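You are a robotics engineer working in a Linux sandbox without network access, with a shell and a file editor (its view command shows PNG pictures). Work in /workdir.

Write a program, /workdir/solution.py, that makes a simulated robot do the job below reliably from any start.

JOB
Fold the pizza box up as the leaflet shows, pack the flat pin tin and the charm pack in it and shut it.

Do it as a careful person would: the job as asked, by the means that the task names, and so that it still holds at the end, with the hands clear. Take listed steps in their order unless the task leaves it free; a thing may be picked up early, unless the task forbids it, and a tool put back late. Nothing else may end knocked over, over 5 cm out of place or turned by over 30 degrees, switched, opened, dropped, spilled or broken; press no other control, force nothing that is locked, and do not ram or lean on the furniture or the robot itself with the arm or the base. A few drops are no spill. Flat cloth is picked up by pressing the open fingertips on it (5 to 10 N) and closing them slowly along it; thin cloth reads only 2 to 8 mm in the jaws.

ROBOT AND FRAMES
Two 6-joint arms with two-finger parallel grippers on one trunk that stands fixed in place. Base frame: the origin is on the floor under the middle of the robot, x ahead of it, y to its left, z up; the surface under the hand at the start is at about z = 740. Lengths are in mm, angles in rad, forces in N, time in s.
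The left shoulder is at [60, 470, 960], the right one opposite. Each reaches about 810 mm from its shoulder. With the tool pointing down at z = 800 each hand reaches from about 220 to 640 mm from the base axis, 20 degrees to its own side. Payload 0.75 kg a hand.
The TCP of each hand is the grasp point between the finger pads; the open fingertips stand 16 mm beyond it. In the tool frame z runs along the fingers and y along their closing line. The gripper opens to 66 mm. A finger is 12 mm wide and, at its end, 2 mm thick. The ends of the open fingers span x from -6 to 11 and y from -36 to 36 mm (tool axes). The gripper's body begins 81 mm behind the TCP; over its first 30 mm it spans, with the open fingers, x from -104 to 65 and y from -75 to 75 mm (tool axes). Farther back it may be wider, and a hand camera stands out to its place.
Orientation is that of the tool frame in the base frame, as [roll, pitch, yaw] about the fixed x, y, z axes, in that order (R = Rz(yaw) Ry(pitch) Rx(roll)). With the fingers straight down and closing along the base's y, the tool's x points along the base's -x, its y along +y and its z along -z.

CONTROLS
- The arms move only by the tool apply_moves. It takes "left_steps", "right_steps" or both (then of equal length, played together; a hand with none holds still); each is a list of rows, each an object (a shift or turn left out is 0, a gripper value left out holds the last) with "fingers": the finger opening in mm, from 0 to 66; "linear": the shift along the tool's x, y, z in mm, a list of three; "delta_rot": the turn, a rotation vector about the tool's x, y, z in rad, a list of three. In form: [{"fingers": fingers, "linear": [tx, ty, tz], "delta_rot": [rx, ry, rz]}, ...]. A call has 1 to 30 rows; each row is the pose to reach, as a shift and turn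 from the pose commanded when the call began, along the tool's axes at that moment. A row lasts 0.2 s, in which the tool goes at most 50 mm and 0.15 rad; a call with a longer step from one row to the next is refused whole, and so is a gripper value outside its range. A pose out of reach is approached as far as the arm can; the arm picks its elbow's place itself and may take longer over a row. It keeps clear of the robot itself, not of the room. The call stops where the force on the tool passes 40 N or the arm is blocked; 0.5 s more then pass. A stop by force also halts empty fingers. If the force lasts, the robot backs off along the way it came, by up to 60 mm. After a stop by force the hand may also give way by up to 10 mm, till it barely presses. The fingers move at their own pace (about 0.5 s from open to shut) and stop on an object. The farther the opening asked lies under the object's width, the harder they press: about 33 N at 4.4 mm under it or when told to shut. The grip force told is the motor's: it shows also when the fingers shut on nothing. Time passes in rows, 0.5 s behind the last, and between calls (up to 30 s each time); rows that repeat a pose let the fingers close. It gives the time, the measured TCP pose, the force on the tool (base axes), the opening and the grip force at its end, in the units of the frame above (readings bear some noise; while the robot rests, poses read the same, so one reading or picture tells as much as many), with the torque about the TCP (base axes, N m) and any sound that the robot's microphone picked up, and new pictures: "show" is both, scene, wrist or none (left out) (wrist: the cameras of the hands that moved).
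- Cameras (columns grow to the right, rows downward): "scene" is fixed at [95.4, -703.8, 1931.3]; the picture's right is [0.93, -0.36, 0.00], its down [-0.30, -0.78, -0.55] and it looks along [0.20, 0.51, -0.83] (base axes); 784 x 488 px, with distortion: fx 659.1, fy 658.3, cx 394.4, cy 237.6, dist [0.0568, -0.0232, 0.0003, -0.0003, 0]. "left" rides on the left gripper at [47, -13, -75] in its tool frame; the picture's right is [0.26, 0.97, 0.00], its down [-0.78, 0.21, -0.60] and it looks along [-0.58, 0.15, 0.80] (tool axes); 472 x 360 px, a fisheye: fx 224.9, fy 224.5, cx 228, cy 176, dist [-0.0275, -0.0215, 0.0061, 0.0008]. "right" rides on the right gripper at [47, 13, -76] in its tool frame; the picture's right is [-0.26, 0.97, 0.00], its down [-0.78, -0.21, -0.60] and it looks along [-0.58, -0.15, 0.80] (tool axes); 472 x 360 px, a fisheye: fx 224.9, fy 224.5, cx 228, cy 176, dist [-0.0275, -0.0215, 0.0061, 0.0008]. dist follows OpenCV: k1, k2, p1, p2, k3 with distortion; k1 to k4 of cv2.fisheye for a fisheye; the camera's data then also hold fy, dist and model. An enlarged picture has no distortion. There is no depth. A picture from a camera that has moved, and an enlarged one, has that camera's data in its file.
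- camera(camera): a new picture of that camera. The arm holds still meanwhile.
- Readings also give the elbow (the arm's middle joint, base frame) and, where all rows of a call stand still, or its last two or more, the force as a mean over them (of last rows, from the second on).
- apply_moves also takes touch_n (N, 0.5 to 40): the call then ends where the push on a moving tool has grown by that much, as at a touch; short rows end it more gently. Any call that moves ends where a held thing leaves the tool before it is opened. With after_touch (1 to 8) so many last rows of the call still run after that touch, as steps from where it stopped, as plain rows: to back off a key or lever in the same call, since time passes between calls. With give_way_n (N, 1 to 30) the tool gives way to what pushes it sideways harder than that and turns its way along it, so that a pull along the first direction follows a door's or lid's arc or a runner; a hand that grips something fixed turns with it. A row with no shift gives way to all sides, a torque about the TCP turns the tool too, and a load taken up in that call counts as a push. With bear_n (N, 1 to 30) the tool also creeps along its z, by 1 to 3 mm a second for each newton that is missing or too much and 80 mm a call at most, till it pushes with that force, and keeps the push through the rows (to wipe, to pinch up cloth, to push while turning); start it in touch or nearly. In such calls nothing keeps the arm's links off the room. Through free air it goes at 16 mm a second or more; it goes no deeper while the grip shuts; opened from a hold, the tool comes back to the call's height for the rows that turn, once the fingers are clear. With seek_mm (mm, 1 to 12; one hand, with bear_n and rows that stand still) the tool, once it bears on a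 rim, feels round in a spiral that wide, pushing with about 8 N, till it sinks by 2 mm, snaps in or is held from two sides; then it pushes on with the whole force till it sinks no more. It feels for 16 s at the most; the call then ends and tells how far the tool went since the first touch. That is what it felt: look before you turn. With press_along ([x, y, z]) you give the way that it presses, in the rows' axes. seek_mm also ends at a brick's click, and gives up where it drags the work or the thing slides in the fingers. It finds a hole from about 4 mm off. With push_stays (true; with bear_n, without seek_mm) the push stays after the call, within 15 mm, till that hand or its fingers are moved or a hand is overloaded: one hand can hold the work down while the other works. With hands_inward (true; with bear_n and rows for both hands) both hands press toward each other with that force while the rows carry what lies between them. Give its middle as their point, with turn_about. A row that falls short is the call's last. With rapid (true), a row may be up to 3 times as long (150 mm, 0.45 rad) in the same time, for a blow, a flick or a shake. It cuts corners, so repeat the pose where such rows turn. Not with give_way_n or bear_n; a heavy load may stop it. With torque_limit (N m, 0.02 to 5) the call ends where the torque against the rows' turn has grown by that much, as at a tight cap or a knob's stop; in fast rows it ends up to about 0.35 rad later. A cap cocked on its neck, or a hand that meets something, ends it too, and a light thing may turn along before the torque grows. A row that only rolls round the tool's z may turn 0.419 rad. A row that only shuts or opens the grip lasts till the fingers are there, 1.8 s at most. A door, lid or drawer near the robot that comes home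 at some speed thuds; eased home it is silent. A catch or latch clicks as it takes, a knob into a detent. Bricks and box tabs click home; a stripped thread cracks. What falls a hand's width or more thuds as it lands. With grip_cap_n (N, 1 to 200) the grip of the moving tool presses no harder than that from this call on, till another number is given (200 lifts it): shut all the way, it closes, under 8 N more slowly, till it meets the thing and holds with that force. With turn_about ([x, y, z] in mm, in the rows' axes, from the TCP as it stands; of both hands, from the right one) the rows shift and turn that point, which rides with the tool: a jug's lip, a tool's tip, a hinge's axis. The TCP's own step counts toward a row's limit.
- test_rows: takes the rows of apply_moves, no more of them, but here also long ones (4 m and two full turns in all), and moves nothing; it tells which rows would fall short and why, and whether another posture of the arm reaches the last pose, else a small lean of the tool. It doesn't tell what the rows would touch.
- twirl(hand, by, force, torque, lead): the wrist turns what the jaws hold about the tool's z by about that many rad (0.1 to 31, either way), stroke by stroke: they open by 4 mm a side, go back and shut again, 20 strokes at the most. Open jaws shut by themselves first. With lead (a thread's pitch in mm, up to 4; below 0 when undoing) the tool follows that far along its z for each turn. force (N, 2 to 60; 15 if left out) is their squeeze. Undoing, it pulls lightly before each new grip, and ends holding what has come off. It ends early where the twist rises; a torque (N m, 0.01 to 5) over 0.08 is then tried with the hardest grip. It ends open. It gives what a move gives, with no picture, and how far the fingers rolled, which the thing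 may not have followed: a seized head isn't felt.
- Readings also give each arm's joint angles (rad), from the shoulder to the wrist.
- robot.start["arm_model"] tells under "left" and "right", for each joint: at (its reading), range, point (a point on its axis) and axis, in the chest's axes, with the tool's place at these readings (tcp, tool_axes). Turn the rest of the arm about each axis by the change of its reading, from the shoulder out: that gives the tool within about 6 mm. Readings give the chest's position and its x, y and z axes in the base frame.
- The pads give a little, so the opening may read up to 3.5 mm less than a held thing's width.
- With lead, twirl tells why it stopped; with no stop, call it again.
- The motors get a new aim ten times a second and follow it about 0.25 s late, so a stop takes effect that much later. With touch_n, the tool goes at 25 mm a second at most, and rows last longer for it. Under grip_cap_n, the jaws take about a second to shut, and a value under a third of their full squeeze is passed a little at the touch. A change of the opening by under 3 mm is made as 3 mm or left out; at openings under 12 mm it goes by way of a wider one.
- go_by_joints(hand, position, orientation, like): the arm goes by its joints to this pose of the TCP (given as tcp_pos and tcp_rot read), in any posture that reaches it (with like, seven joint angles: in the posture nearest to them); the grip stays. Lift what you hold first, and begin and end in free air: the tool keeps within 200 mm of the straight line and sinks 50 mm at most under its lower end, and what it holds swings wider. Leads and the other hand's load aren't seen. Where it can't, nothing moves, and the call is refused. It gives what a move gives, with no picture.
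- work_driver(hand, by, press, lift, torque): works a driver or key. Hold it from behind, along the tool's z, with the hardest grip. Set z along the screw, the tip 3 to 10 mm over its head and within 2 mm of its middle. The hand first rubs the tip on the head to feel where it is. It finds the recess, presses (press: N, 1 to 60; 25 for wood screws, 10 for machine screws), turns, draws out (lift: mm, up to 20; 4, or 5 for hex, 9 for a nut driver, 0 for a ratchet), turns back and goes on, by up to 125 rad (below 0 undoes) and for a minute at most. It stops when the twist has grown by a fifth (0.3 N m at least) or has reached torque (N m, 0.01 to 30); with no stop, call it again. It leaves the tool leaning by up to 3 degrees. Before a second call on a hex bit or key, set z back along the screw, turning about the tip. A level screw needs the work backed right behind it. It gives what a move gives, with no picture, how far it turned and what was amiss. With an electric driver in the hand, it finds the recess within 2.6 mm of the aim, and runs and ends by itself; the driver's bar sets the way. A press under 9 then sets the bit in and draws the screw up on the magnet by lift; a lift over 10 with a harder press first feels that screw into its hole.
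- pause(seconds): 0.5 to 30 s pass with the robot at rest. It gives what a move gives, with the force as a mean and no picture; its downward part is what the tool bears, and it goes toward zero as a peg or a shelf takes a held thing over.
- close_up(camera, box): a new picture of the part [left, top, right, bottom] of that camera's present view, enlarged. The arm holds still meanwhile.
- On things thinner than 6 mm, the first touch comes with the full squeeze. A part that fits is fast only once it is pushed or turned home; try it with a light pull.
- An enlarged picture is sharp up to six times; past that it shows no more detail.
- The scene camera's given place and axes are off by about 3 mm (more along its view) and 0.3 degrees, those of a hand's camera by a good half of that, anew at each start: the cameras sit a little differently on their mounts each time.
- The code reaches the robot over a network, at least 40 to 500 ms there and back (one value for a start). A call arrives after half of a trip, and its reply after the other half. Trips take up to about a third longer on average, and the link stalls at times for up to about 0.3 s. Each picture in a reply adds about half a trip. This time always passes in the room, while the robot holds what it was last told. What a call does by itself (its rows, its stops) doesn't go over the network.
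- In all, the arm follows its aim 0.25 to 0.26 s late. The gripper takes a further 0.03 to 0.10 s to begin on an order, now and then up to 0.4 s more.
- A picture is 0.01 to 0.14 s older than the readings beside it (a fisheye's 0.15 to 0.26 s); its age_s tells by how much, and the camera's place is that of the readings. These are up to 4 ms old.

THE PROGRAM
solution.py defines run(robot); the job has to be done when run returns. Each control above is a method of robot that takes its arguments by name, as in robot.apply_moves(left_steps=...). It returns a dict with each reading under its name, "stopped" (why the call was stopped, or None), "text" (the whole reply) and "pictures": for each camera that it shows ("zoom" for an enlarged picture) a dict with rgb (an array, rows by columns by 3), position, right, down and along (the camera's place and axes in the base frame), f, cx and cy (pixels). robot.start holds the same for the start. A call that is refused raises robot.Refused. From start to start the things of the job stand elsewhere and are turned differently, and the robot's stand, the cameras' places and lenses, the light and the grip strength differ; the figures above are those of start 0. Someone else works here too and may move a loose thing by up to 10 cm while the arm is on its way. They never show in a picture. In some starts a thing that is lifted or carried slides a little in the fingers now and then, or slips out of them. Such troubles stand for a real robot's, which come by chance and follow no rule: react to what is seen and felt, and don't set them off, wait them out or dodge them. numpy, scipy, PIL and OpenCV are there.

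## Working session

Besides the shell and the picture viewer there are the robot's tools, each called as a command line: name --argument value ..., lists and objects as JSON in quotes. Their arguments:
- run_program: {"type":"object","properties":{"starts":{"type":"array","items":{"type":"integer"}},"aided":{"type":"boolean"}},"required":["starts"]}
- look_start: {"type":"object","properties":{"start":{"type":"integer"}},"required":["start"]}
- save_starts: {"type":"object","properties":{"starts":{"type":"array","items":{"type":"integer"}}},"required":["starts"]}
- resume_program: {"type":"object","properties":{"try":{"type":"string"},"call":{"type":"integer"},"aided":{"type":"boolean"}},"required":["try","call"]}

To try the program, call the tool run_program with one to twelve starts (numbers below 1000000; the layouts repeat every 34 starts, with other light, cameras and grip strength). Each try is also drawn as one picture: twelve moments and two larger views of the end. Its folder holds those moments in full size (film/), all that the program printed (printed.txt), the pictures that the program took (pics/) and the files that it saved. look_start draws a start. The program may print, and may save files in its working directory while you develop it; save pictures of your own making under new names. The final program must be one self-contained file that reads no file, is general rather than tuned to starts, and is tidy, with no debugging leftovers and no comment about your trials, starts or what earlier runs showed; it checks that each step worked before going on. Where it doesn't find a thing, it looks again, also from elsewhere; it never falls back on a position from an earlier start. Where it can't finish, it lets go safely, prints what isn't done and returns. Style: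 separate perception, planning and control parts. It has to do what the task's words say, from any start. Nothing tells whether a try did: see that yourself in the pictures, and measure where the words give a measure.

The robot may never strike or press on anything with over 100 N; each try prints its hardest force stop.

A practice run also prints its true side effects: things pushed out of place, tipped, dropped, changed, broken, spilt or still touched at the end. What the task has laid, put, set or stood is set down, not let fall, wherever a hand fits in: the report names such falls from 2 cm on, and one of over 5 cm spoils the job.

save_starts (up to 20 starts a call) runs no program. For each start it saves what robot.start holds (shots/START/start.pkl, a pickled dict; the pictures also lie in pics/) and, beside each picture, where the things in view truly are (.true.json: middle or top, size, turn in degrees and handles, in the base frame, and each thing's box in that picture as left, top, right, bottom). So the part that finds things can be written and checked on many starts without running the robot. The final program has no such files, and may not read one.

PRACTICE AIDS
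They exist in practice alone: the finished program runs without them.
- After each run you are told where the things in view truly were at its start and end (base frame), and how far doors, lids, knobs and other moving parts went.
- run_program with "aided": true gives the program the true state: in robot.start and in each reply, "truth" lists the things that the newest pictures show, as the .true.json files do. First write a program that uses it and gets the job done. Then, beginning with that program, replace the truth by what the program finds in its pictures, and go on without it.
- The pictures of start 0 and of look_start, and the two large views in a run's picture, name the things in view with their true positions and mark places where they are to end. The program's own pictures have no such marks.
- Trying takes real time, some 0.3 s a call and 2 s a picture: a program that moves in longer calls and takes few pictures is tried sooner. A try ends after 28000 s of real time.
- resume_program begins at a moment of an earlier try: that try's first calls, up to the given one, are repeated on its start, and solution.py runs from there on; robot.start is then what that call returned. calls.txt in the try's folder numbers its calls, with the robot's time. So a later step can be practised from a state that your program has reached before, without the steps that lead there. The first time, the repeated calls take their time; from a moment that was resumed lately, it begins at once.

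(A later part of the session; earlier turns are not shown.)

```bash
cd /workdir && cat src/c_ctl.py
```

```text
# ======================================================================== control

class Stopped(Exception):
    """A manoeuvre did not go as planned; it may be tried again."""


class Step:
    """A place in the box's frame for the working point of a hand to go to. What is left out stays as it is.

    R: the tool's axes; push: the force to exert; point: the working point in the tool frame; pace: mm for each row.
    """

    def __init__(self, at=None, R=None, push=None, fingers=None, point=None, pace=40., wait=0):
        self.at, self.R, self.push, self.fingers, self.point = at, R, push, fingers, point
        self.pace, self.wait = pace, wait

    def moved(self, shift, pace=40.):
        return Step(self.at + shift, self.R, None, self.fingers, self.point, pace)


class Arm:
    """Leads a point of one hand along true places, and aims past them by what sag, friction and a push take away."""
    SAG = vec(0, -2.3, -.1, 0, .3, 0), vec(0, 57.8, 21.9, 108, 55, -148)
    FRICTION = vec(2.7, 5, 6.1, 2.7, 5, 3.8), vec(.2, .585, .5, .23, .1, .06)
    STIFFNESS = vec(250, 260, 500, 55, 100, 30)

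    def __init__(self, name, world, reply):
        self.name, self.world, self.chain = name, world, world.chains[name]
        self.toward = Y if name == 'left' else -Y
        self.point, self.push, self.fingers = vec(5, 0, FINGER_END), np.zeros(3), 66.
        self.way, self.trim = np.zeros(6), np.zeros((2, 6))
        self.read(reply)
        self.command, self.goal, self.lost = self.reading, self.q, True

    def read(self, reply):
        name = self.name
        if name + '_tcp_pos' in reply:
            self.reading = vec(*reply[name + '_tcp_pos']), Rotation.from_euler('xyz', reply[name + '_tcp_rot']).as_matrix()
            self.q = self.chain.inverse(*self.reading, np.delete(reply[name + '_joint angles'], 2) * self.chain.mirror)
            self.opening = reply[name + '_opening']

    def pose(self, q=None):
        """The true place of the working point and the tool's true axes."""
        p, R = self.world.into_box(*self.world.tool(self.name, self.q if q is None else q))
        return p + R @ self.point, R

    def aim(self):
        return self.pose(self.goal)

    def miss(self):
        return self.pose()[0] - self.aim()[0]

    def joints(self, p, R, near):
        o, B = self.world.box()
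        return self.world.readings(self.name, o + B @ p, B @ R, near)

    def levers(self, q, point, push):
        return self.chain.levers(q, point, self.world.box()[1] @ push)

    def band(self, q, point, push):
        """The middle and the half width of the band in which each joint comes to rest off its command."""
        bend = self.SAG[1] * self.chain.weight_levers(q) - 1000 * self.levers(q, point, push) / self.STIFFNESS
        return (self.SAG[0] + bend) / 1000, (self.FRICTION[0] + self.FRICTION[1] * np.abs(bend)) / 1000

    def reaches(self, steps):
        """Whether the arm gets through these steps with room to spare in all joints, and is never nearly stretched."""
        now = (*self.aim(), self.point, np.zeros(3))
        for step in steps:
            at, R, point, push = now = [old if new is None else new
                                        for old, new in zip(now, (step.at, step.R, step.point, step.push))]
            q = self.joints(at - R @ point, R, None)
            middle, half = self.band(q, point, push)
            if q[2] < .73 or (q - middle - half < Chain.LOW + .05).any() or (q - middle + half > Chain.HIGH - .02).any():
                return False
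        return True

    def shares(self):
        return np.array([1 + self.way, 1 - self.way]) / 2

    def rows(self, steps):
        """The commanded poses and openings for these steps, one for each row."""
        rows, last = [], self.command
        for step in steps:
            self.point = self.point if step.point is None else step.point
            (p0, R0), f0 = self.aim(), self.push
            p1, R1, f1 = (old if new is None else np.asarray(new, float)
                          for old, new in ((p0, step.at), (R0, step.R), (f0, step.push)))
            self.fingers = self.fingers if step.fingers is None else step.fingers
            swing = rotvec(R0.T @ R1)
            count = int(max(norm(p1 - p0) / step.pace, norm(swing) / min(.13, step.pace / 150), norm(f1 - f0) / 4)) + 1
            for share in np.arange(1, count + 1) / count:
                R = R0 @ turn(swing * share)
                q = self.joints(p0 + (p1 - p0) * share - R @ self.point, R, self.goal)
                self.way = np.clip(self.way + (q - self.goal) / .002, -1, 1)
                self.goal, self.push = q, f0 + (f1 - f0) * share
                middle, half = self.band(q, self.point, self.push)
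                p, R = self.chain.forward(q - middle + self.way * half - (self.shares() * self.trim).sum(0))[:2]
                rest = rotvec(last[1].T @ R)
                parts = int(max(norm(p - last[0]) / 48, norm(rest) / .145)) + 1
                rows += [(last[0] + (p - last[0]) * k / parts, last[1] @ turn(rest * k / parts), self.fingers)
                         for k in range(1, parts + 1)]
                last = p, R
            rows += [(*last, self.fingers)] * step.wait
        return rows

    def relative(self, rows):
        p0, R0 = self.command
        return [dict(linear=((p - p0) @ R0).tolist(), delta_rot=rotvec(R0.T @ R).tolist(), fingers=float(f)) for p, R, f in rows]

    def halted(self, for_good):
        """After a stop the robot commands the pose that it has, with an allowance for sag."""
        self.command = self.chain.forward(self.q - .73 * self.band(self.q, self.point, np.zeros(3))[0])[:2]
        self.lost = True
        if for_good:
            self.goal, self.push = self.q, np.zeros(3)

    def learn(self):
        """Notes, after a free move, by how much each joint missed on its present way."""
        self.trim = np.clip(self.trim + .4 * self.shares() * (self.q - self.goal), -.006, .006)


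class Rig:
    """The robot: plays steps with one hand or both and takes pictures."""
    MOST_ROWS = 30

    def __init__(self, robot, world):
        self.robot, self.world, self.clicks = robot, world, 0
        self.arms = [Arm(name, world, robot.start) for name in ('left', 'right')]
        self.last = self.arms[0]

    def call(self, control, **arguments):
        try:
            reply = getattr(self.robot, control)(**arguments)
        except self.robot.Refused as refusal:
            raise Stopped(f'a call was refused: {refusal}')
        self.clicks += reply['text'].partition('heard:')[2].count('click')
        for arm in self.arms:
            arm.read(reply)
        return reply

    def play(self, plans, carrying=False, **options):
        """Plays each arm's steps, all at once. Card that slides out from between the jaws is no reason to stop."""
        rows, self.last = {arm: arm.rows(steps) for arm, steps in plans.items()}, next(iter(plans))
        while any(rows.values()):
            length = max(map(len, rows.values()))
            rows = {arm: r + r[-1:] * (length - len(r)) for arm, r in rows.items()}
            done = min(length, self.MOST_ROWS)
            reply = self.call('apply_moves', **{arm.name + '_steps': arm.relative(r[:done]) for arm, r in rows.items()}, **options)
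            trouble = reply['stopped'] or ('out of reach' in reply['text'] and 'a pose was out of reach')
            if trouble:
                rows = {arm: rows.get(arm, [(*arm.command, arm.fingers)] * length) for arm in self.arms}
                slid = re.search(r'row (\d+).*held thing left', trouble)
                for arm in self.arms:
                    arm.halted(for_good=carrying or not slid)
                if carrying or not slid:
                    raise Stopped(trouble)
                done = min(int(slid[1]), done) - 1
            else:
                for arm, r in rows.items():
                    arm.command = r[done - 1][:2]
            rows = {arm: r[done:] for arm, r in rows.items()}

    def move(self, arm, *steps, **options):
        self.play({arm: steps}, **options)

    def go(self, arm, step, over=100.):
        """Takes a hand to a step's place in free air: up, across at that height or higher, and down."""
        arm.point = vec(5, 0, FINGER_END)
        at, steps = arm.aim()[0], []
        if arm.push.any():
            steps += [Step(push=np.zeros(3)), Step(at + 15 * Z, pace=8)]
        if at[2] < over:
            steps.append(Step(at + max(over - at[2], 15) * Z, pace=25))
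        if step.at[2] < over:
            steps.append(step.moved((over - step.at[2]) * Z))
        self.move(arm, *steps, step.moved(0, 25 if step.at[2] < over else 40))
        arm.learn()

    def insist(self, arm, most):
        """Pushes harder, up to that force, till the hand has got to its aim."""
        along = unit(arm.push)
        give = 1000 * (arm.levers(arm.q, arm.point, along) ** 2 / arm.STIFFNESS).sum()
        while -arm.miss() @ along > .8 and norm(arm.push) < most - .01:
            force = norm(arm.push) + max(2, -arm.miss() @ along / give)
            self.move(arm, Step(push=along * min(force, most), wait=1))

    def sync(self, arm, lift=15.):
        """Makes the commanded pose known exactly, by going to one in the free air just above the present pose."""
        p, R = arm.reading[0] + lift * Z, arm.reading[1]
        self.call('go_by_joints', hand=arm.name, position=p.tolist(), like=np.insert(arm.q * arm.chain.mirror, 2, 0).tolist(),
                  orientation=Rotation.from_matrix(R).as_euler('xyz').tolist())
        arm.command, arm.goal, arm.push, arm.lost = (p, R), arm.q, np.zeros(3), False
        middle, half = arm.band(arm.q, arm.point, arm.push)
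        arm.way = np.clip((arm.chain.inverse(p, R, arm.q) - arm.q + middle) / half, -1, 1)

    def picture(self, name):
        return View(self.call('camera', camera=name)['pictures'][name])
```

```bash
cd /workdir && sed -n 1,330p src/d_plan.py
```

```text
# ======================================================================== planning

class Unfinished(Exception):
    """A step of the job could not be done."""


class Stance:
    """A way to hold a hand. The jaws close along `outward`, and the hand leans (degrees) `toward` its camera's side.

    edge: the place on the finger's end that does the work, along the tool's x.
    """

    def __init__(self, outward, toward, lean, edge=10.):
        self.outward, self.toward, self.lean, self.edge = outward, toward, rad(lean), edge

    def step(self, at, tilt=0., opening=66., finger=1, **more):
        """Puts the end of the outer pad (1), the inner one (-1) or their middle (0) at a place; tilts the top outward."""
        c, s = np.cos(rad(tilt)), np.sin(rad(tilt))
        R = frame(-(self.outward * s + Z * c) * np.cos(self.lean) - self.toward * np.sin(self.lean), self.outward * c - Z * s)
        flip = np.sign(R[:, 0] @ self.toward)
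        point = vec(self.edge, finger * flip * opening / 2, FINGER_END)
        return Step(np.asarray(at, float), R * (flip, flip, 1), point=point, **{'fingers': opening, **more})


class Crease:
    """A crease that lies on the table, at one place along it, and the width of the card beyond it (or inward of it)."""
    WIDTHS = {'side': 49.5, 'wing': 40.7, 'front wall': 103.6, 'lid': 223.2}

    def __init__(self, name, along, inward=False):
        self.name, self.out, self.width = name, BOX.out[name], self.WIDTHS[name.rstrip('+-')]
        self.origin = BOX.pivot[name] + np.abs(np.cross(self.out, Z)) * along
        if inward:
            self.out, self.width = -self.out, self.width + 2 * self.origin @ self.out

    def radial(self, fold):
        return self.out * np.cos(rad(fold)) + Z * np.sin(rad(fold))

    def normal(self, fold):
        return self.radial(fold + 90)

    def at(self, fold, inset=0., height=0.):
        """A point of the folded card, inset from its edge and above its outer face."""
        return self.origin + (self.width - inset) * self.radial(fold) + (height - BOX.THICK / 2) * self.normal(fold)


def sided(name, s):
    return name + ('+' if s > 0 else '-')


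def rest_after(fold):
    """The angle to which a crease springs back from a fold."""
    return max(.6 * (fold - 12), min(fold, 10))


def first_in_reach(arm, plans):
    """The first of these plans, each some lists of steps, that the arm reaches."""
    for plan in plans:
        if arm.reaches(sum(plan, [])):
            return plan
    raise Stopped('no posture reaches the place')


class Moves:
    """The single manoeuvres. Most come to a place above their work, look there, work, withdraw and look again."""
    NO_PUSH = np.zeros(3)
    BEFORE, BEHIND = Stance(Y, -X, 3, 7), Stance(-Y, -X, 3, 7)

    def __init__(self, robot):
        self.world = World()
        self.rig = Rig(robot, self.world)
        self.left, self.right = self.rig.arms
        self.move = self.rig.move

    def look(self, arm):
        raise NotImplementedError

    def fold(self, name):
        return self.world.folds[name]

    def other(self, arm):
        return self.right if arm is self.left else self.left

    def approach(self, arm, step):
        other = self.other(arm)
        if not other.push.any() and norm(other.aim()[0] - step.at) < 220:
            self.park(other)
        self.rig.go(arm, step)
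        self.look(arm)

    def review(self, arm, **expected):
        """Looks at what a manoeuvre has done."""
        self.world.expect(expected)
        self.look(arm)

    def feel(self, arm, height):
        self.world.feel(arm.name, arm.q, arm.point, TABLE + height)

    def park(self, arm):
        step = Stance(X, arm.toward, 15).step((-20, 270 * arm.toward[1], 150), finger=0)
        if norm(arm.aim()[0] - step.at) > 30:
            self.rig.go(arm, step)
        if arm.lost:
            self.rig.sync(arm)

    def hold(self, arm, x, y, lean=35., force=26., opening=66.):
        """Holds the card down with both fingertips."""
        def plan(more):
            step = Stance(X, arm.toward, lean + more).step((x, y, BOX.THICK), 0, opening, 0, pace=4)
            return [step.moved(75 * Z)], [step.moved(10 * Z, 20), step, Step(push=-force * Z)]
        if arm.push.any() and norm(arm.aim()[0][:2] - (x, y)) < 10:
            return
        above, down = first_in_reach(arm, map(plan, (0, 5, 10, 15)))
        self.approach(arm, *above)
        self.move(arm, *down)
        self.feel(arm, BOX.THICK)

    def release(self, arm, **expected):
        """Lifts the hand that has held the card, and looks with it."""
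        self.move(arm, Step(push=self.NO_PUSH), Step(arm.aim()[0] + 25 * Z, pace=5), Step(arm.aim()[0] + 90 * Z, pace=25))
        self.review(arm, **expected)

    def drag(self, x, y):
        """Slides the box by its base or its flat lid, so that its middle comes to this place of the base frame."""
        arm = self.right
        [[step]] = first_in_reach(arm, ([[Stance(X, -Y, 0, 5).step((0, at, BOX.THICK), finger=0, pace=4)]] for at in (-62, -200)))
        self.park(self.left)
        self.approach(arm, step.moved(75 * Z))
        at, R = self.world.into_box(vec(x, y, TABLE) + step.at, step.R)
        self.move(arm, step.moved(10 * Z, 20), step, Step(push=-15 * Z))
        self.feel(arm, BOX.THICK)
        self.move(arm, Step(push=-15 * Z + 6 * unit(at - step.at)), Step(at, R, pace=10, wait=1), Step(push=self.NO_PUSH),
                  Step(at + 15 * Z, pace=8), Step(at + 110 * Z))
        self.world.set_box(vec(x, y, 0), (10, 2))
        self.look(arm)

    def lift_edge(self, arm, crease, toward, top, grip):
        """Presses a pad against the edge of card that lies flat, and lifts it by friction. The other hand holds."""
        holder, rest = self.other(arm), rest_after(top) - crease.width / 20
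        held = holder.push

        def plan(lean):
            def step(fold, inset, force=0., **more):
                push = force * (250 / crease.width * crease.normal(fold) - grip * crease.radial(fold))
                return Stance(crease.out, toward, lean).step(crease.at(fold, inset, .3), max(7 - .8 * fold, -6), 50,
                                                             **{'push': push, 'pace': 8, **more})
            down = [step(0, -4).moved(70 * Z), step(0, -4).moved(10 * Z, 15), step(0, -4, pace=4), Step(push=-3 * Z)]
            bite = [step(0, 0, push=-3 * Z - 6 * crease.out), step(0, 1, push=-3 * Z - grip * crease.out, wait=2)]
            up = [step(a, 1, 1) for a in top * np.linspace(0, 1, 24) ** 2]
            back = [step(a, 1, .6, pace=15) for a in np.linspace(top, rest, 8)] + [step(rest, -10), step(rest, -25).moved(60 * Z, 15)]
            return down, bite, up, back
        self.approach(arm, first_in_reach(arm, map(plan, range(8, 50, 8)))[0][0])
        down, bite, up, back = first_in_reach(arm, map(plan, range(8, 50, 8)))
        self.move(arm, *down[1:], grip_cap_n=200)
        self.feel(arm, .3)
        self.rig.play({arm: bite, holder: [Step(push=held + .45 * grip * crease.out)]})
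        self.move(arm, *up)
        kept = arm.miss() @ crease.radial(top) > -4
        self.rig.play({arm: back, holder: [Step(push=held)]})
        return kept

    def tip_base(self, wall, lean, crease, top=48.):
        """Takes a standing wall by its faces and tips the base up about the crease of a panel that is held down."""
        arm = self.right

        def step(fold, **more):
            upright = Stance(wall.out, -Y, lean, 5).step(wall.at(self.fold(wall.name), 24, 1.5), 5, finger=0)
            R = turn(np.cross(Z, BOX.out[crease]) * rad(fold))
            return Step(BOX.pivot[crease] + R @ (upright.at - BOX.pivot[crease]), R @ upright.R, point=upright.point, **more)
        self.approach(arm, step(0, fingers=36).moved(80 * Z))
        self.move(arm, step(0).moved(35 * Z, 15), step(0, pace=8), Step(fingers=0, wait=4), grip_cap_n=200)
        if not 1.2 < arm.opening < 6:
            raise Stopped('the jaws missed the card')
        self.move(arm, *[step(a, pace=14) for a in np.r_[np.linspace(0, top, 13), top, np.linspace(top, 3, 12)]])
        self.move(arm, Step(fingers=36, wait=3), step(3).moved(70 * Z, 15))

    def sweep(self, arm, crease, target, most=28.):
        """Pushes a panel that stands off the table over to an angle, with a pad on its outer face."""
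        def plan(tilt0, lean):
            start, stance = self.fold(crease.name), Stance(crease.out, arm.toward if crease.out[0] else -X, lean)
            below = min(12, crease.at(start)[2] - 1.5 - max(0, 3 - tilt0))

            def step(fold, off=0., force=1., **more):
                tilt = np.interp(fold, (45, 90), (tilt0, 0))
                if fold < 90 - tilt:
                    at = crease.at(fold) - np.interp(fold, (start + 20, start + 50), (below, 12)) * crease.radial(90 - tilt)
                else:
                    at = crease.at(fold, np.interp(fold, (100, 135), (12, 7)))
                push = crease.normal(max(fold, 72)) * force * np.interp(fold, (20, 60, 90, 135, 165), (8, 6, 7, 11, 16))
                return stance.step(at + off, tilt, push=push, **more)
            come = [step(start, 12 * crease.out + 70 * Z, 0), step(start, 9 * crease.out + 6 * Z, 0, pace=15),
                    step(start, 5 * crease.out, 0, pace=5)]
            over = [step(a, pace=7) for a in np.linspace(start, target, int(abs(target - start) / 7) + 2)] + [Step(wait=1)]
            back = [step(a, force=0, pace=10) for a in np.linspace(target, 78, int((target - 78) / 10) + 2)]
            return come, over, back + [back[-1].moved(8 * crease.out + 65 * Z, 20)]

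        def best():
            return first_in_reach(arm, (plan(*p) for p in ((13, 15), (13, 20), (10, 25), (5, 30), (0, 30), (0, 38), (0, 45), (0, 52))))
        self.approach(arm, best()[0][0])
        come, over, back = best()
        self.move(arm, *come, *over)
        self.rig.insist(arm, most)
        self.move(arm, *back)
        self.review(arm, **{crease.name: max(rest_after(target), min(target - 5, 85))})

    def turn_ear(self, arm, s, end, target=167.):
        """Turns an ear of a raised side in, well past its place, with a finger that stands upright behind it."""
        side, ear = sided('side', s), sided('front ear' if end > 0 else 'back ear', s)

        def plan(lean, tilt0):
            start, stance = self.fold(ear), Stance(s * X, end * Y, lean, 0)

            def step(fold, wall=82., **more):
                at = BOX.place(ear, vec(s * 104, end * 131.5, 0), {side: wall, ear: fold})[0]
                at = np.maximum(at - s * X * np.interp(fold, (85, 100), (0, 2.4)), (-np.inf, -np.inf, 13))
                return stance.step(at, np.interp(fold, (50, 100, 150), (tilt0, 0, -12)), np.interp(fold, (95, 125), (66, 0)), **more)
            over = [step(start - 28, pace=15)] + [step(a, pace=8) for a in np.linspace(start - 15, target, 20)] + [Step(wait=1)]
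            back = [step(a, 77, pace=12) for a in np.linspace(target, rest_after(target) - 15, 8)]
            return [over[0].moved(70 * Z)], over, back + [back[-1].moved(80 * Z + end * 30 * Y, 20)]

        def best():
            return first_in_reach(arm, (plan(*p) for p in ((30, 16), (24, 16), (18, 16), (30, 10), (35, 6), (40, 3), (45, 0), (52, 0))))
        self.approach(arm, best()[0][0])
        _, over, back = best()
        self.move(arm, *over, grip_cap_n=25)
        if norm(arm.miss()) > 12:
            raise Stopped('the finger did not get round with the ear')
        self.move(arm, *back)
        self.review(arm, **{ear: 88, side: 77})

    def roll_over(self, entry):
        """Gets a finger under the lifted front strip, stands the front wall up and rolls the strip over the ears."""
        arm, names = self.left, ('front wall', 'wall top', 'inner wall')

        def step(folds, lever=36., force=0., **more):
            total, folds = sum(folds), dict(zip(names, folds))
            at, R = BOX.place('inner wall', vec(np.interp(total, (30, 75), (entry, -10)), 152.5 + lever if total > 77 else 200, -1.2), folds)
            at = np.maximum(at + 1.2 * Y - (total <= 77) * vec(0, 2.5, 11), (-np.inf, -np.inf, 4))
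            span = max(BOX.place('front wall', vec(0, 149, 0), folds)[0][1] + 2 - at[1], 0)
            tilt = np.clip(np.arctan2(at[2] - 28, span), 0, rad(35)) if total > 120 else rad(35)
            return Stance(Y, -X, np.interp(total, (100, 200), (8, 28)), 8).step(
                at, deg(tilt), min(span / np.cos(tilt), 66), -1, push=force * np.minimum(R @ Z, (1, -.2, 1)), **more)
        self.approach(arm, step([self.fold(n) for n in names]).moved(20 * Y + 60 * Z))
        wall, top, inner = now = [self.fold(n) for n in names]
        self.move(arm, step(now).moved(14 * Y, 15), step(now).moved(5 * Y, 10),
                  *[step((a, top + 6, inner + 6), pace=8) for a in np.linspace(wall, 90, 18)], grip_cap_n=200)
        # The wall top has to fold first and press the ears down: so the finger pushes close to it before it slides on.
        keys = [(top + 6, inner + 6, 36, 4), (top / 2 + 40, inner + 10, 20, 10), (70, inner + 8, 12, 17),
                (95, inner + 8, 12, 22), (95, inner / 2 + 35, 24, 9), (92, 62, 36, 6)]
        level, down = ([step((90, *k[:2]), *k[2:], pace=7) for a, b in zip(part, part[1:]) for k in np.linspace(a, b, 6)[1:]]
                       for part in (keys[:4], keys[3:]))
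        self.move(arm, *level, Step(wait=2))
        self.move(arm, *down)
        if norm(arm.miss()) > 15:
            raise Stopped('the strip did not roll over')

    def latch(self):
        """Squeezes the rolled wall low down till its tabs are over their slots, and rocks the grip to work them in."""
        arm = self.left

        def step(tilt, thickness=10., **more):
            at = vec(-10, 98, 51) - 34 * vec(0, np.sin(rad(tilt)), np.cos(rad(tilt)))
            return Stance(Y, -X, 28 - .7 * tilt, 8).step(at, tilt, thickness - 34 * np.sin(rad(tilt)), pace=6, **more)
        self.park(self.right)
        for _ in range(3):
            self.move(arm, step(-15, 27), Step(fingers=0, wait=4), step(0, fingers=0, push=-4 * Z, wait=1))
            if arm.opening < 10.5:
                break
        self.move(arm, step(-20, fingers=0, push=-14 * Z, wait=2), Step(fingers=30, push=self.NO_PUSH, wait=2),
                  step(0, 30).moved(10 * Y, 8), step(0, 30).moved(10 * Y + 60 * Z, 15))
        self.park(arm)
        self.review(arm, **{'front wall': 90, 'wall top': 78, 'inner wall': 101, 'side+': 89, 'side-': 89})

    def press_wall(self):
        """Presses the latched front wall home with the back of a finger, laid across it."""
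        arm, step = self.left, self.BEFORE.step((0, 78, 52.5), 55, 0, pace=3)
        self.approach(arm, step.moved(60 * Z))
        self.move(arm, step.moved(8 * Z, 10), step, Step(push=-25 * Z, wait=2))
        self.move(arm, Step(push=self.NO_PUSH), step.moved(15 * Z, 8), step.moved(70 * Z))
        self.review(arm, **{'front wall': 90, 'wall top': 90, 'inner wall': 90})

    def twist(self, name, point, heading, closing, lower_lid):
        """Takes a panel on the rim of the lifted lid by its faces and turns it up about its crease."""
        arm, target = self.right, 118.

        def step(fold, level=1., out=0., **more):
            folds = {'back wall': self.fold('back wall') * level, 'lid': self.fold('lid') * level, name: fold}
            at, R = BOX.place(name, point - out * heading, folds)
            return Step(at, R @ frame(heading, closing), point=vec(5, 0, FINGER_END), **more)

        def level(fold):
            return np.interp(fold, (20, 100), (1, 0)) if lower_lid else 1
        self.approach(arm, step(self.fold(name), out=80, fingers=40))
        start, rest = self.fold(name), rest_after(target) - 4
        self.move(arm, step(start, out=45, pace=15), step(start, pace=8), Step(fingers=0, wait=4), grip_cap_n=200)
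        if not 1.2 < arm.opening < 5:
            raise Stopped('the jaws missed the card')
        self.move(arm, *[step(a, level(a), pace=16) for a in np.linspace(start, target, 18)], Step(wait=1))
        self.move(arm, *[step(a, level(target), pace=18) for a in np.linspace(target, rest, 8)], Step(fingers=24, wait=2),
                  step(rest, level(target), 45, pace=10), step(rest, level(target), 90))
        self.review(arm, **{name: rest, 'lid': 6 if lower_lid else self.fold('lid') - 2})

    def under_lid(self, wall, lid, reach, off=1.5, ahead=0., up=0., pace=8.):
        """The step that puts the shut fingers under the lid, that far from its crease."""
        at, R = BOX.place('lid', vec(0, -146 - reach, -off), {'back wall': wall, 'lid': lid})
        at[2] = max(at[2], 2.6)
        tilt = min(np.interp(at[2], (2, 20, 45, 60), (49, 57, 66, 70)), np.interp(wall + lid, (110, 180), (70, 25)))
        return self.BEHIND.step(at, tilt, 0, push=ahead * Y + up * R @ Z, pace=pace)

    def raise_lid(self):
        """Gets under the lid's end, lifts it and stands the back wall up by the lid's root."""
        arm, step = self.right, self.under_lid
        self.approach(arm, step(0, 0, 250, -100))
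        self.move(arm, step(0, 0, 235, -14, pace=15), step(0, 0, 228, -5, pace=4), step(0, 0, 222, pace=4),
                  step(0, 0, 182, pace=5), step(0, 0, 176, ahead=4, pace=3))
        self.move(arm, *[step(0, a, np.interp(a, (15, 45, 65), (176, 165, 140)), ahead=np.interp(a, (10, 35), (3, 1)), pace=10)
                         for a in np.r_[2:21:1.5, 24:67:4]])
        self.move(arm, *[step(0, 67, reach, up=100 / reach, pace=10) for reach in (110, 80, 60, 45, 32)],
                  *[step(a, np.interp(a, (0, 20, 45, 72), (67, 58, 48, 41)), 32, up=4, pace=5) for a in np.linspace(0, 70, 13)])
        self.move(arm, step(50, 35, 32), step(25, 30, 40, 15), step(25, 30, 70, 40, pace=15), step(25, 30, 150, 110, pace=20))
        self.review(arm, **{'back wall': 25, 'lid': 21})

    @staticmethod
    def on_lid(wall, lid, reach, off=0.):
        return BOX.place('lid', vec(0, -146 - reach, -off), {'back wall': wall, 'lid': lid})[0]

    def straddle(self, upper, lower, ahead, down=0., pace=4.):
        """The step that puts one fingertip on the back wall and the other one on the lid."""
        span = upper - lower
```

```bash
cd /workdir && sed -n 331,545p src/d_plan.py
```

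```text
        return self.BEHIND.step(lower, deg(np.arctan2(span[2], span[1])), min(norm(span), 66), push=ahead * Y - down * Z, pace=pace)

    def pitch_lid(self, gape, ahead, down):
        """The step in which the wide open fingers keep the back wall upright and the lid that far from shut."""
        lower, reaches = vec(0, -98, 42), (40, 70)
        reach = np.interp(66, [norm(self.on_lid(90, 90 - gape, r) - lower) for r in reaches], reaches)
        return self.straddle(self.on_lid(90, 90 - gape, reach), lower, ahead, down)

    def on_flap(self, gape, flap, tilt, off=0., inward=0., down=0., pace=4.):
        """The step that puts a pad on the outside of the flap."""
        at, R = BOX.place('flap', vec(0, -357.7, -off), {'back wall': 90, 'lid': 90 - gape, 'flap': flap})
        return self.BEFORE.step(at, tilt, 50, push=inward * R @ Z - down * Z, pace=pace)

    def lower_lid(self):
        """Against a finger before the front wall, stands the back wall up and brings the wings down into the box."""
        left, right, stop = self.left, self.right, self.BEFORE.step((0, 100, 38), 58, 0, pace=4)
        self.approach(left, stop.moved(vec(0, 50, 70)))
        self.move(left, stop.moved(12 * Y, 15), stop)
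        self.approach(right, self.under_lid(self.fold('back wall'), self.fold('lid'), 150, 110))
        wall, lid = self.fold('back wall'), self.fold('lid')
        self.move(right, self.under_lid(wall, lid, 55, 40, pace=15), self.under_lid(wall, lid, 35, 10), self.under_lid(wall, lid, 32, pace=4))
        rise = []
        for a, b in np.linspace((wall, lid), (90, 42), 14):
            upper, tilt = self.on_lid(a, b, 32, 1.5), rad(np.interp(a, (30, 90), (66, 57)))
            lower = upper - np.interp(a, (45, 85), (.01, 42)) * vec(0, np.cos(tilt), np.sin(tilt))
            rise.append(self.straddle(upper, lower, np.interp(a, (30, 90), (2, 6)), pace=5))
        self.rig.play({right: rise, left: [Step(wait=8), Step(push=-2 * Y, wait=3), Step(push=-5 * Y)]})
        spread = [self.straddle(self.on_lid(90, b, reach), vec(0, -98, 42), 7, 2) for b, reach in np.linspace((44, 35), (50, 56), 4)]
        self.move(right, *spread, *[self.pitch_lid(gape, 7, 3) for gape in (35, 30, 25)])
        self.rig.play({left: [Step(push=self.NO_PUSH), stop.moved(vec(0, 50, 7), 15), stop.moved(vec(0, 60, 125), 20)],
                       right: [self.pitch_lid(20, 1, 3)]})
        self.review(left, **{'back wall': 90, 'lid': 70})

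    def tuck_flap(self):
        """Bends the flap in, brings it down behind the front wall and presses the lid home."""
        left, right = self.left, self.right
        gape, flap = 180 - self.fold('back wall') - self.fold('lid'), self.fold('flap')
        self.move(left, self.on_flap(gape, flap, 35, 40, pace=15), self.on_flap(gape, flap, 35, 10, pace=10), self.on_flap(gape, flap, 35))
        for fold, tilt, force in np.linspace((flap, 35, 2), (102, 50, 6), 6)[1:]:
            self.rig.play({left: [self.on_flap(gape, fold, tilt, inward=force)], right: [self.pitch_lid(20, force, 2)]})
        self.move(left, *[self.on_flap(a, 102, 45, inward=6) for a in np.linspace(gape, 14, 4)])
        for a in (12, 9.5):
            self.rig.play({left: [self.on_flap(a, 102, 42, inward=6, down=2)], right: [self.pitch_lid(a, 6, 4)]})
        at = left.aim()[0]
        self.rig.play({left: [Step(at + vec(0, 8, 1), push=self.NO_PUSH, pace=2), Step(at + vec(0, 15, 6), pace=5)],
                       right: [self.pitch_lid(8, 2, 5)]})
        press = self.BEFORE.step((0, 70, 52), 8, 0, push=-4 * Z, pace=3, wait=2)
        self.move(left, self.BEFORE.step((0, 110, 125), 40, 0, pace=15), press.moved(55 * Z, 15), press.moved(30 * Z, 8), press)
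        self.rig.insist(left, 12)
        at = right.aim()[0]
        self.move(right, Step(push=self.NO_PUSH), Step(at + vec(0, -8, 20), pace=5), Step(at + vec(0, -60, 120), pace=15))
        self.move(left, Step(push=self.NO_PUSH), press.moved(10 * Z, 3), press.moved(vec(0, 60, 90)))
        self.review(left, **{'back wall': 89, 'lid': 91, 'flap': 87})

    def pack(self, thing, x):
        """Takes a thing by its long sides and sets it down in the box."""
        arm = self.left

        def plan(top, toward, lean):
            take = Stance(np.cross(toward, Z), toward, lean, 5).step(top - 11 * Z, finger=0, pace=5)
            leave = Stance(X, Y, lean, 5).step((x, 0, BOX.THICK + thing.size[2] - 12), opening=0, finger=0, pace=4)
            return [take.moved(70 * Z), take.moved(20 * Z, 15), take], [leave.moved(62 * Z, 25), leave.moved(10 * Z, 12), leave]

        def best():
            top, axes = self.world.into_box(*self.find(thing))
            home = self.world.into_box(arm.chain.shoulder, axes)[0] - top
            ways = sorted((axes @ rot_z(k * np.pi / 2) @ X for k in thing.quarters), key=lambda way: -way @ home)
            return first_in_reach(arm, (plan(top, way, lean) for lean in (25, 20, 30, 15, 10, 35) for way in ways[:3]))
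        self.rig.go(arm, best()[0][0])
        come, carry = best()
        self.move(arm, *come, Step(fingers=0, wait=5), grip_cap_n=15)
        if abs(arm.opening - thing.size[1]) > 6:
            raise Stopped(f'the jaws missed the {thing.name}')
        self.move(arm, Step(come[-1].at + 20 * Z, pace=10), Step(come[-1].at + 50 * Z, pace=20), *carry, carrying=True)
        self.move(arm, Step(fingers=min(66, thing.size[1] + 10), wait=3), Step(carry[-1].at + 20 * Z, pace=8), Step(carry[-1].at + 100 * Z))


class Job(Moves):
    """The steps of the job in the leaflet's order. Each is checked, and tried again where it has not worked."""
    FOLDING_PLACE, CRAMPED_PLACE, PACKING_PLACE = vec(405, -105), vec(400, -116), vec(405, -45)

    def achieve(self, what, done, action, tries=4):
        for _ in range(tries):
            if done():
                return
            try:
                self.bring_box()
                action()
            except Stopped as stop:
                print(f'{what}: {stop}')
                self.recover()
        if not done():
            raise Unfinished(what)

    def recover(self):
        for arm in (self.rig.last, self.other(self.rig.last)):
            self.move(arm, Step(push=self.NO_PUSH, fingers=min(66, arm.opening + 8), wait=2))
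            self.park(arm)
        self.look(self.right)

    def bring_box(self):
        """Slides the box to the working place, where both hands reach all of it."""
        for _ in range(3):
            o, B = self.world.box()
            if norm((o[:2] - self.place) / (14, 9)) > 1 or abs(B[1, 0]) > rad(5):
                self.drag(*self.place)

    def room_at(self, x, y):
        """How far the things to pack are from this place of the base frame."""
        return min(norm(top[:2] - (x, y)) for top, _ in self.things.values())

    def fold_sides(self):
        """A side wall is too narrow to be lifted by its edge: it is held down, and the rest is lifted about its crease."""
        def crease_far():
            self.hold(self.right, 116, -10, 25, opening=24)
            self.lift_edge(self.left, Crease('side+', 20, inward=True), Y, 48, 14)
            self.release(self.right, **{'side+': 10})

        def crease_near():
            self.hold(self.left, -116, 10, 25, opening=24)
            self.tip_base(Crease('side+', -30), 22, 'side-')
            self.release(self.left, **{'side-': 11})

        def turn_up(name):
            self.steady_front()
            self.sweep(self.right, Crease(name, -30), 152)
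        room = min(self.room_at(*self.FOLDING_PLACE + (x, 203)) for x in (-80, -40, 0, 40, 80))
        self.place = self.FOLDING_PLACE if room > 80 else self.CRAMPED_PLACE
        for name, crease in (('side+', crease_far), ('side-', crease_near)):
            self.achieve('crease the side walls', lambda: self.fold(name) > 7, crease)
            self.achieve('fold the side walls up', lambda: self.fold(name) > 70, lambda: turn_up(name))

    def fold_ears(self):
        def turn_in(s, end):
            if end < 0:
                self.steady_front()
            else:
                self.steady_back()
            self.turn_ear(self.left if end > 0 else self.right, s, end)
        for end, name in ((-1, 'back ear'), (1, 'front ear')):
            for s in (1, -1):
                self.achieve('turn the ears in', lambda: self.fold(sided(name, s)) > 80, lambda: turn_in(s, end))

    def steady_back(self):
        if not self.right.push.any():
            self.park(self.left)
        self.hold(self.right, 0, -66, 30, 26, 20)

    def steady_front(self):
        self.hold(self.left, 0, 105, 35, 26, 20)

    def fold_front(self):
        def set_side(name):
            self.steady_back()
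            self.sweep(self.left, Crease(name, 60), 91, 0)

        def lifted():
            return 2 * self.fold('front wall') + self.fold('wall top') + self.fold('inner wall') > 12

        def lift():
            self.release(self.right)
            self.hold(self.left, 35, 134, 40, opening=40)
            self.tip_base(Crease('side-', -55), 32, 'front wall')
            self.release(self.left, **{'front wall': 11})

        def roll():
            self.achieve('crease the front wall', lifted, lift)
            for name in ('side-', 'side+'):
                self.achieve('stand the side walls upright', lambda: self.fold(name) > 79, lambda: set_side(name))
            self.steady_back()
            self.roll_over(max((-10, -65, 45), key=lambda x: min(self.room_at(*self.place + (x, 225)), 90)))
            self.latch()
        self.achieve('fold the front wall and latch it', lambda: self.fold('front wall') > 80 and self.fold('wall top') > 66, roll)
        self.achieve('press the front wall home', lambda: self.fold('wall top') > 86, self.press_wall)

    def fold_lid_rim(self):
        def lift():
            self.hold(self.left, 0, 15, 20, 26, 50)
            self.review(self.right, lid=26 * self.lift_edge(self.right, Crease('lid', 0), -X, 70, 11))

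        def turn_up(name, *grasp):
            self.achieve('lift the lid', lambda: self.fold('lid') + self.fold('back wall') > 16, lift)
            self.hold(self.left, 0, 15, 20, 26, 50)
            self.twist(name, *grasp)

        def set_wing(name):
            self.hold(self.left, 0, 15, 20, 26, 50)
            self.sweep(self.right, Crease(name, -250), 172)
        self.place = self.PACKING_PLACE
        for s in (-1, 1):
            name, grasp = sided('wing', s), (vec(s * 112, -284, 1.5), unit(vec(-s * .176, 1, 0)), -s * Z, False)
            self.achieve('fold the wings up', lambda: self.fold(name) > 40, lambda: turn_up(name, *grasp))
        self.achieve('fold the flap up', lambda: self.fold('flap') > 40,
                     lambda: turn_up('flap', vec(0, -342, 1.5), unit(vec(.14, 1, 0)), Z, True))
        for name in ('wing+', 'wing-'):
            self.achieve('fold the wings up', lambda: self.fold(name) > 87, lambda: set_wing(name))

    def fold_back(self):
        def stand_up():
            self.hold(self.left, 0, 42, 33, 22, 44)
            self.raise_lid()
        self.achieve('raise the back wall', lambda: self.fold('back wall') > 15, stand_up)

    def pack_things(self):
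        for thing, x in zip(THINGS, (-44, 33)):
            self.achieve(f'pack the {thing.name}', lambda: self.packed(thing), lambda: self.pack(thing, x))

    def shut(self):
        def close():
            self.lower_lid()
            self.tuck_flap()
        self.achieve('shut the lid', lambda: self.fold('back wall') > 83 and self.fold('back wall') + self.fold('lid') > 174, close)
```

```bash
cd /workdir && cat dev/dbg.py dev/aid.py dev/ev.py dev/pv.py st.py dev/dry.py dev/lay.py
```

```text
# ---- development helpers
import pickle, time, traceback, inspect
from collections import namedtuple
np.set_printoptions(precision=1, suppress=True, linewidth=170)
LOG=open('log.txt','w')
def log(*a): print(*a,file=LOG,flush=True)
TRUTH={}; SEEN={}; NCALL=[0]; SHOTS=[]; MOVES=[]; CLOCK=[0]
def note(r):
    for x in r.get('truth') or []: TRUTH[x['name'].replace('pizza box ','')]=x
_call=Rig.call
def call(self,control,**kw):
    r=_call(self,control,**kw); NCALL[0]+=1; note(r); self.reply=r; CLOCK[0]=r.get('clock',CLOCK[0])
    extra=' | '.join(l for l in r['text'].split('\n') if not l.startswith(('clock','left_','right_','chest','left joints','right joints','stops so far')))
    if r.get('stopped') or (extra and control not in ('camera','close_up')): log(f'  !#{NCALL[0]}',(r.get('stopped') or '')[:70],'|',extra[-150:])
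    return r
Rig.call=call
_play=Rig.play
def play(self,plans,**kw):
    tag=next((f.function for f in inspect.stack(0)[1:] if f.function not in ('move','play')),'')
    try: _play(self,plans,**kw)
    finally:
        for a in plans:
            F=vec(*self.reply.get(a.name+'_wrist_force',[0,0,0]))
            MOVES.append(dict(n=NCALL[0],tag=tag,hand=a.name,q=a.q,goal=a.goal,way=a.way,trim=a.trim,cmd=a.chain.inverse(*a.command,a.q),push=a.push,F=F,point=a.point))
            log(f"#{NCALL[0]} {a.name[0]} {tag} {a.aim()[0].round()} err {a.miss()} F {F.round()} o {a.opening}")
Rig.play=play
def save():
    for s in SHOTS:
        if 'rgb' in s['pic']: s['pic']=dict(s['pic']); s['pic']['png']=cv2.imencode('.png',np.asarray(s['pic'].pop('rgb')),[cv2.IMWRITE_PNG_COMPRESSION,1])[1].tobytes()
    pickle.dump(SHOTS,open('shots.pkl','wb')); pickle.dump(MOVES,open('moves.pkl','wb'))
def keep(job,name):
    w=job.world
    pickle.dump(dict(n=NCALL[0],world={k:v for k,v in vars(w).items() if k!='chains'},arms=[{k:v for k,v in vars(a).items() if k not in ('world','chain')} for a in job.rig.arms],truth=dict(TRUTH),
        job={k:v for k,v in vars(job).items() if k not in ('world','rig','left','right','move')}),open(f'state_{name}.pkl','wb')); log(f'== state {name} at call {NCALL[0]} clock {CLOCK[0]}'); save()
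def restore(robot,cls):
    import base64,zlib
    d=pickle.loads(zlib.decompress(base64.b64decode(STATE))); w=World(); vars(w).update(d['world']); rig=Rig.__new__(Rig); rig.robot,rig.world,rig.reply,rig.clicks=robot,w,robot.start,0
    rig.arms=[]
    for s in d['arms']:
        a=Arm.__new__(Arm); a.lost=False; vars(a).update(s); a.world=w; a.chain=w.chains[a.name]; rig.arms.append(a)
    job=cls.__new__(cls); vars(job).update(d['job']); job.world,job.rig,job.move=w,rig,rig.move; job.left,job.right=rig.arms; NCALL[0]=d['n']; TRUTH.update(d['truth']); return job
def tname(n):
    s={'+':'left ','-':'right '}.get(n[-1],''); n=n.rstrip('+-')
    return s+{'wing':'lid wing','flap':'lid flap','base':'pizza box'}.get(n,n)
def true_state(things):
    ang={n:TRUTH[tname(n)]['now'] if tname(n) in TRUTH else 0. for n in BOX.parent}
    poses=BOX.poses(ang); A=[];C=[]
    for n in BOX.names:
        if tname(n) in things:
            ol=BOX.outline[n]; c=np.r_[(ol.min(0)+ol.max(0))/2,1.5]; A.append((poses[n][0]@c+poses[n][1])[:2]); C.append(things[tname(n)]['centre'][:2])
    A=np.array(A); C=np.array(C,float); a=A-A.mean(0); c=C-C.mean(0)
    yaw=np.arctan2((a[:,0]*c[:,1]-a[:,1]*c[:,0]).sum(),(a*c).sum())
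    return np.r_[C.mean(0)-rot_z(yaw)[:2,:2]@A.mean(0),yaw],ang
def tell(pose,ang):
    d={k:v for k,v in ang.items() if abs(v-SEEN.get(k,0))>1.5}; SEEN.update(d)
    log(f'  #{NCALL[0]} T {pose[:2]} {deg(pose[2]):.1f}',' '.join(f'{k}={v}' for k,v in d.items()))
Thing=namedtuple('Thing','name size quarters')
THINGS=Thing('flat pin tin',(75,48,16),(0,2)),Thing('charm pack',(57,57,16),(0,1,2,3))
def _expect(self,e): self.expected=dict(e); self.folds={**self.folds,**e}
World.expect=_expect
class Aided(Job):
    def look(self,arm):
        w=self.world; things={}; tag=next(f.function for f in inspect.stack(0)[1:] if f.function not in ('approach','review'))
        for cam in ('scene',arm.name):
            r=self.rig.call('camera',camera=cam); things.update({x['name'].replace('pizza box ',''):x for x in r['truth']})
        pose,ang=true_state(things); tell(pose,ang)
        SHOTS.append(dict(n=NCALL[0],tag=tag,hand=arm.name,pic=r['pictures'][arm.name],q=arm.q,x=w.x.copy(),P=w.P.copy(),pose=pose,angles=ang,prior=dict(w.folds),expected=getattr(w,'expected',{}),
            fresh=set(things),opening=arm.opening,qs={b.name:b.q for b in self.rig.arms},things={t:TRUTH.get(t) for t in ('charm pack','flat pin tin','notions board')}))
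        w.expected={}; w.set_box(pose,(.4,.1)); w.folds=ang
    def find(self,thing):
        self.look(self.left); t=TRUTH[thing.name]; log('  find',t['centre'],t['yaw'],t['tilt']); return vec(*t['centre'])+8*Z,rot_z(rad(t['yaw']))
    def packed(self,thing):
        if thing.name not in TRUTH: self.park(self.left)
        p=self.world.into_box(*self.find(thing))[0]; return max(abs(p[:2]))<55 and p[2]<23
    def calibrate(self):
        rig,w=self.rig,self.world; L,R=rig.arms; note(rig.robot.start)
        for a in rig.arms: log('fingers',w.see_fingers(a.name,View(rig.robot.start['pictures'][a.name]),a.opening))
        for a in rig.arms: rig.sync(a)
        r=rig.call('camera',camera='scene'); c=TRUTH['pizza box']['centre']; w.set_box(vec(c[0],c[1],0),(.5,.1))
        for a,s,other in ((L,1,R),(R,-1,L)):
            self.park(other)
            u=unit((w.box()[0]-a.chain.shoulder)*(1,1,0))
            for i,(p,t,roll) in enumerate((((-60,s*90,130),15,0),((-40,s*140,70),30,s*.8),((-20,s*70,60),25,-s*.8))):
                st=Stance(np.cross(Z,u),-u,t,5).step(p,finger=0); st.R=st.R@rot_z(roll); self.move(a,st); a.learn()
                v=rig.picture(a.name); x,P=w.x.copy(),w.P.copy(); f=w.see_box(a.name,a.q,v,(36,12,4) if i==0 else (16,6))
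                pose,ang=true_state(TRUTH)
                SHOTS.append(dict(n=NCALL[0],tag='cal',hand=a.name,pic=v.data,q=a.q,x=x,P=P,pose=pose,angles=ang,prior=dict(w.folds),expected={},fresh=set(TRUTH),opening=a.opening,qs={b.name:b.q for b in rig.arms},things={t:TRUTH.get(t) for t in ('charm pack','flat pin tin','notions board')}))
                log(f'   fit {f.quality:.2f} {f.count} {f.change()[:3]} {deg(f.change()[3:])}',pose[:2])
    def survey(self):
        self.things={}; self.rig.go(self.left,Stance(X,Y,5).step((0,330,190),finger=0))
        for t in THINGS: self.things[t.name]=self.find(t)
    def finish(self):
        for a in self.rig.arms: self.park(a)
        self.rig.call('pause',seconds=20); self.look(self.left); log(self.world.folds)
STAGES='calibrate survey fold_sides fold_ears fold_front fold_lid_rim fold_back pack_things shut finish'.split()
def run(robot):
    job=restore(robot,Aided) if 'STATE' in globals() else Aided(robot)
    if 'STATE' not in globals(): job.rig.reply=robot.start
    try:
        for name in STAGES[STAGES.index(FIRST):STAGES.index(LAST)+1]:
            log('=====',name); getattr(job,name)(); keep(job,name)
    except Exception: log(traceback.format_exc()); print(traceback.format_exc()[-300:]); save()
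"""ev.py RUN[,RUN] SHOW : follow the shots of a run with the filter"""
exec(open('/workdir/dev/pv.py').read().split("if __name__")[0])
def draw(v,fit,t):
    im=cv2.resize(v.rgb,None,fx=2,fy=2,interpolation=cv2.INTER_CUBIC)
    for p,n,w,h in zip(*fit.debug,fit.hits):
        for c in (p,p+n*w): cv2.circle(im,tuple(np.int32((c*2+.5)*16)),20,(0,200,0) if h else (255,0,255),-1,cv2.LINE_AA,4)
    return label(im,t)
def follow(S,show=(),verbose=True):
    w=World(); ims=[]; out=[]; bias=None; rng=np.random.default_rng(1)
    first=next(i for i,s in enumerate(S) if s['tag']!='cal'); s=S[first]
    w.x[:43]=s['x'][:43]; w.P[:43,:43]=s['P'][:43,:43]; w.set_box(s['pose'],(.4,.1)); w.set_folds({k:v for k,v in s['angles'].items() if abs(v)>.5},2); last=s
    for i,s in list(enumerate(S))[first:]:
        if s['tag'] in('find',) and not s['angles']['back wall']>10: continue
        v=view_of(s); w.hide_fingers(s['hand'],v,s['opening'])
        jump={k:a+rng.normal()*3 for k,a in s['angles'].items() if abs(a-last['angles'][k])>6}
        if s['tag']=='drag'==last['tag']: w.set_box(np.r_[s['x'][40:43]],(6,1.5))
        elif norm(s['pose'][:2]-last['pose'][:2])>14: w.set_box(s['pose']+rng.normal(size=3)*(4,4,.02),(6,1.5))
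        elif s['expected'] or jump: w.loosen_box(3,1.2); w.P[43:,43:]+=np.diag([(1.5 if a>20 else .5)**2 for a in w.x[43:]])
        else: w.loosen_box(1,.4); w.P[43:,43:]+=np.diag([(.7 if a>20 else .2)**2 for a in w.x[43:]])
        w.set_folds(jump,4); e0=w.x[40:43]-s['pose']; t=time.time()
        fit=w.see_box(s['hand'],s['q'],v,(20,6),.3); t=time.time()-t
        e=w.x[40:43]-s['pose']; sd=np.sqrt(np.diag(w.P)); last=s
        fe={k:(round(w.folds()[k]-a,1),round(sd[43+j],1)) for j,(k,a) in enumerate(s['angles'].items())}
        bad=' '.join(f'{k}:{v[0]}/{v[1]}' for k,v in fe.items() if abs(v[0])>3.5)
        if verbose: print(f"{i:2d} {s['tag'][:8]:8s}{s['hand'][0]} n{len(fit.hits):3d} q{fit.hits.mean():.2f} {e0*(1,1,57.3)}->{e*(1,1,57.3)} {bad}")
        out.append((s['tag'],s['hand'],len(fit.hits),fit.hits.mean(),e*(1,1,57.3),fe,t))
        if i in show: ims.append(draw(v,fit,f"{i} {s['tag']}"))
    return out,ims
if __name__=='__main__':
    out,ims=follow(shots(sys.argv[1]),eval(sys.argv[2]) if len(sys.argv)>2 else ())
    print('time',np.mean([o[-1] for o in out]))
    if ims: montage(ims,2,w=800)
import os,sys,pickle,glob,time
exec(open('/workdir/src/a_geom.py').read()+open('/workdir/src/b_see.py').read())
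np.set_printoptions(precision=1, suppress=True, linewidth=170)
def shots(run): return pickle.load(open(sorted(glob.glob(f'/workdir/runs/{run}*/shots.pkl'))[0],'rb'))
def view_of(s):
    p=dict(s['pic'])
    if 'png' in p: p['rgb']=cv2.imdecode(np.frombuffer(p.pop('png'),np.uint8),1)
    return View(p)
def montage(ims,cols,name='m0.png',w=None):
    if w: ims=[cv2.resize(i,(w,round(i.shape[0]*w/i.shape[1])),interpolation=cv2.INTER_AREA) for i in ims]
    ims=ims+[0*ims[0]]*(-len(ims)%cols); cv2.imwrite('/workdir/'+name,np.vstack([np.hstack(ims[i:i+cols]) for i in range(0,len(ims),cols)])[...,::-1])
def label(im,t): im=im.copy(); cv2.putText(im,t,(4,16),0,.55,(0,0,0),3); cv2.putText(im,t,(4,16),0,.55,(0,255,0),1); return im
if __name__=='__main__':
    S=shots(sys.argv[1]); print([(i,s['tag'],s['hand'][0]) for i,s in enumerate(S)])
    montage([label(view_of(S[i]).rgb,f"{i} {S[i]['tag']} {S[i]['hand']}") for i in eval(sys.argv[2])],5,w=330)
import sys,glob,base64,zlib,pickle
f=sorted(glob.glob(f'/workdir/runs/{sys.argv[1]}*/state_{sys.argv[2]}.pkl'))[0]; b=open(f,'rb').read()
open('/workdir/dev/state.py','w').write('STATE=%r\n'%base64.b64encode(zlib.compress(b)).decode()); print(f.split('/')[-2],'call',pickle.loads(b)['n'])
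import sys,os,pickle,json,glob; os.chdir('/tmp'); exec(open('/workdir/solution.py').read())
class Fake:
    Refused=KeyError; start=pickle.load(open('/workdir/shots/22/start.pkl','rb'))
WORST={}
def fplay(self,plans,**kw):
    tag=next((f.function for f in inspect.stack(0)[1:] if f.function not in ('move','play','go','approach')),'')
    for a,steps in plans.items():
        for s in steps:
            q0=a.goal; rows=a.rows([s]); a.command=rows[-1][:2]; WORST['rows']=WORST.get('rows',0)+len(rows)
            c=a.chain.inverse(*a.command,a.goal)
            if a.goal[2]<.6 or (c<Chain.LOW+.03).any() or (c>Chain.HIGH-.015).any(): print('  LIMIT',tag,a.name,a.aim()[0],a.goal.round(2).tolist())
            WORST[tag,a.name]=min(WORST.get((tag,a.name),9),a.goal[2])
        a.q=a.goal; a.opening=max(a.fingers,GRIP[0])
Rig.play=fplay; GRIP=[2.2]
Rig.insist=Rig.sync=lambda *a: None
class Dry(Aided):
    def look(self,arm): pass
    def feel(self,*a): pass
    def find(self,thing): GRIP[0]=thing.size[1] if self.fold("back wall") else 2.2; return vec(*ITEMS[thing.name][:2],764),rot_z(rad(ITEMS[thing.name][2]))
    def packed(self,thing): DONE[thing.name]=DONE.get(thing.name,0)+1; return DONE[thing.name]>1
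    def recover(self): raise SystemExit('recover')
if __name__=='__main__':
    job=Dry(Fake()); job.FOLDING_PLACE=vec(*eval(sys.argv[1])); job.PACKING_PLACE=vec(*eval(sys.argv[2])); job.world.set_box(vec(440,-40,0),(1,1)); DONE={}; ITEMS={'flat pin tin':(493,300,-125),'charm pack':(574,252,-116)}
    job.park(job.left)
    for name in STAGES[1:-1]: getattr(job,name)()
    print({k:round(float(v),2) for k,v in WORST.items()})
import json,glob,numpy as np
def layout(n):
    T={}
    for f in glob.glob(f'/workdir/shots/{n}/pics/*.true.json'):
        for t in json.load(open(f))['things']: T[t['name']]=t
    return T
if __name__=='__main__':
  for n in range(34):
    T=layout(n); b=T.get('notions board')
    if not b: print(n,'no board'); continue
    c=np.array(b['centre'][:2]); a=np.radians(b['yaw']); R=np.array([[np.cos(a),-np.sin(a)],[np.sin(a),np.cos(a)]]); s=np.array(b['size'][:2])/2
    g=np.array([(u,v) for u in np.linspace(-1,1,60) for v in np.linspace(-1,1,60)])*s@R.T+c
    def lim(x0,x1,y): 
        m=(g[:,0]>x0)&(g[:,0]<x1); return g[m,1].min()-y if m.any() else 99
    it=[T[k]['centre'][:2] for k in('charm pack','flat pin tin') if k in T]
    print(n,T['pizza box']['centre'][:2] if 'pizza box' in T else None,'blank',round(lim(400-95,400+95,203)),'finger',round(lim(370,400,216)),it)
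```

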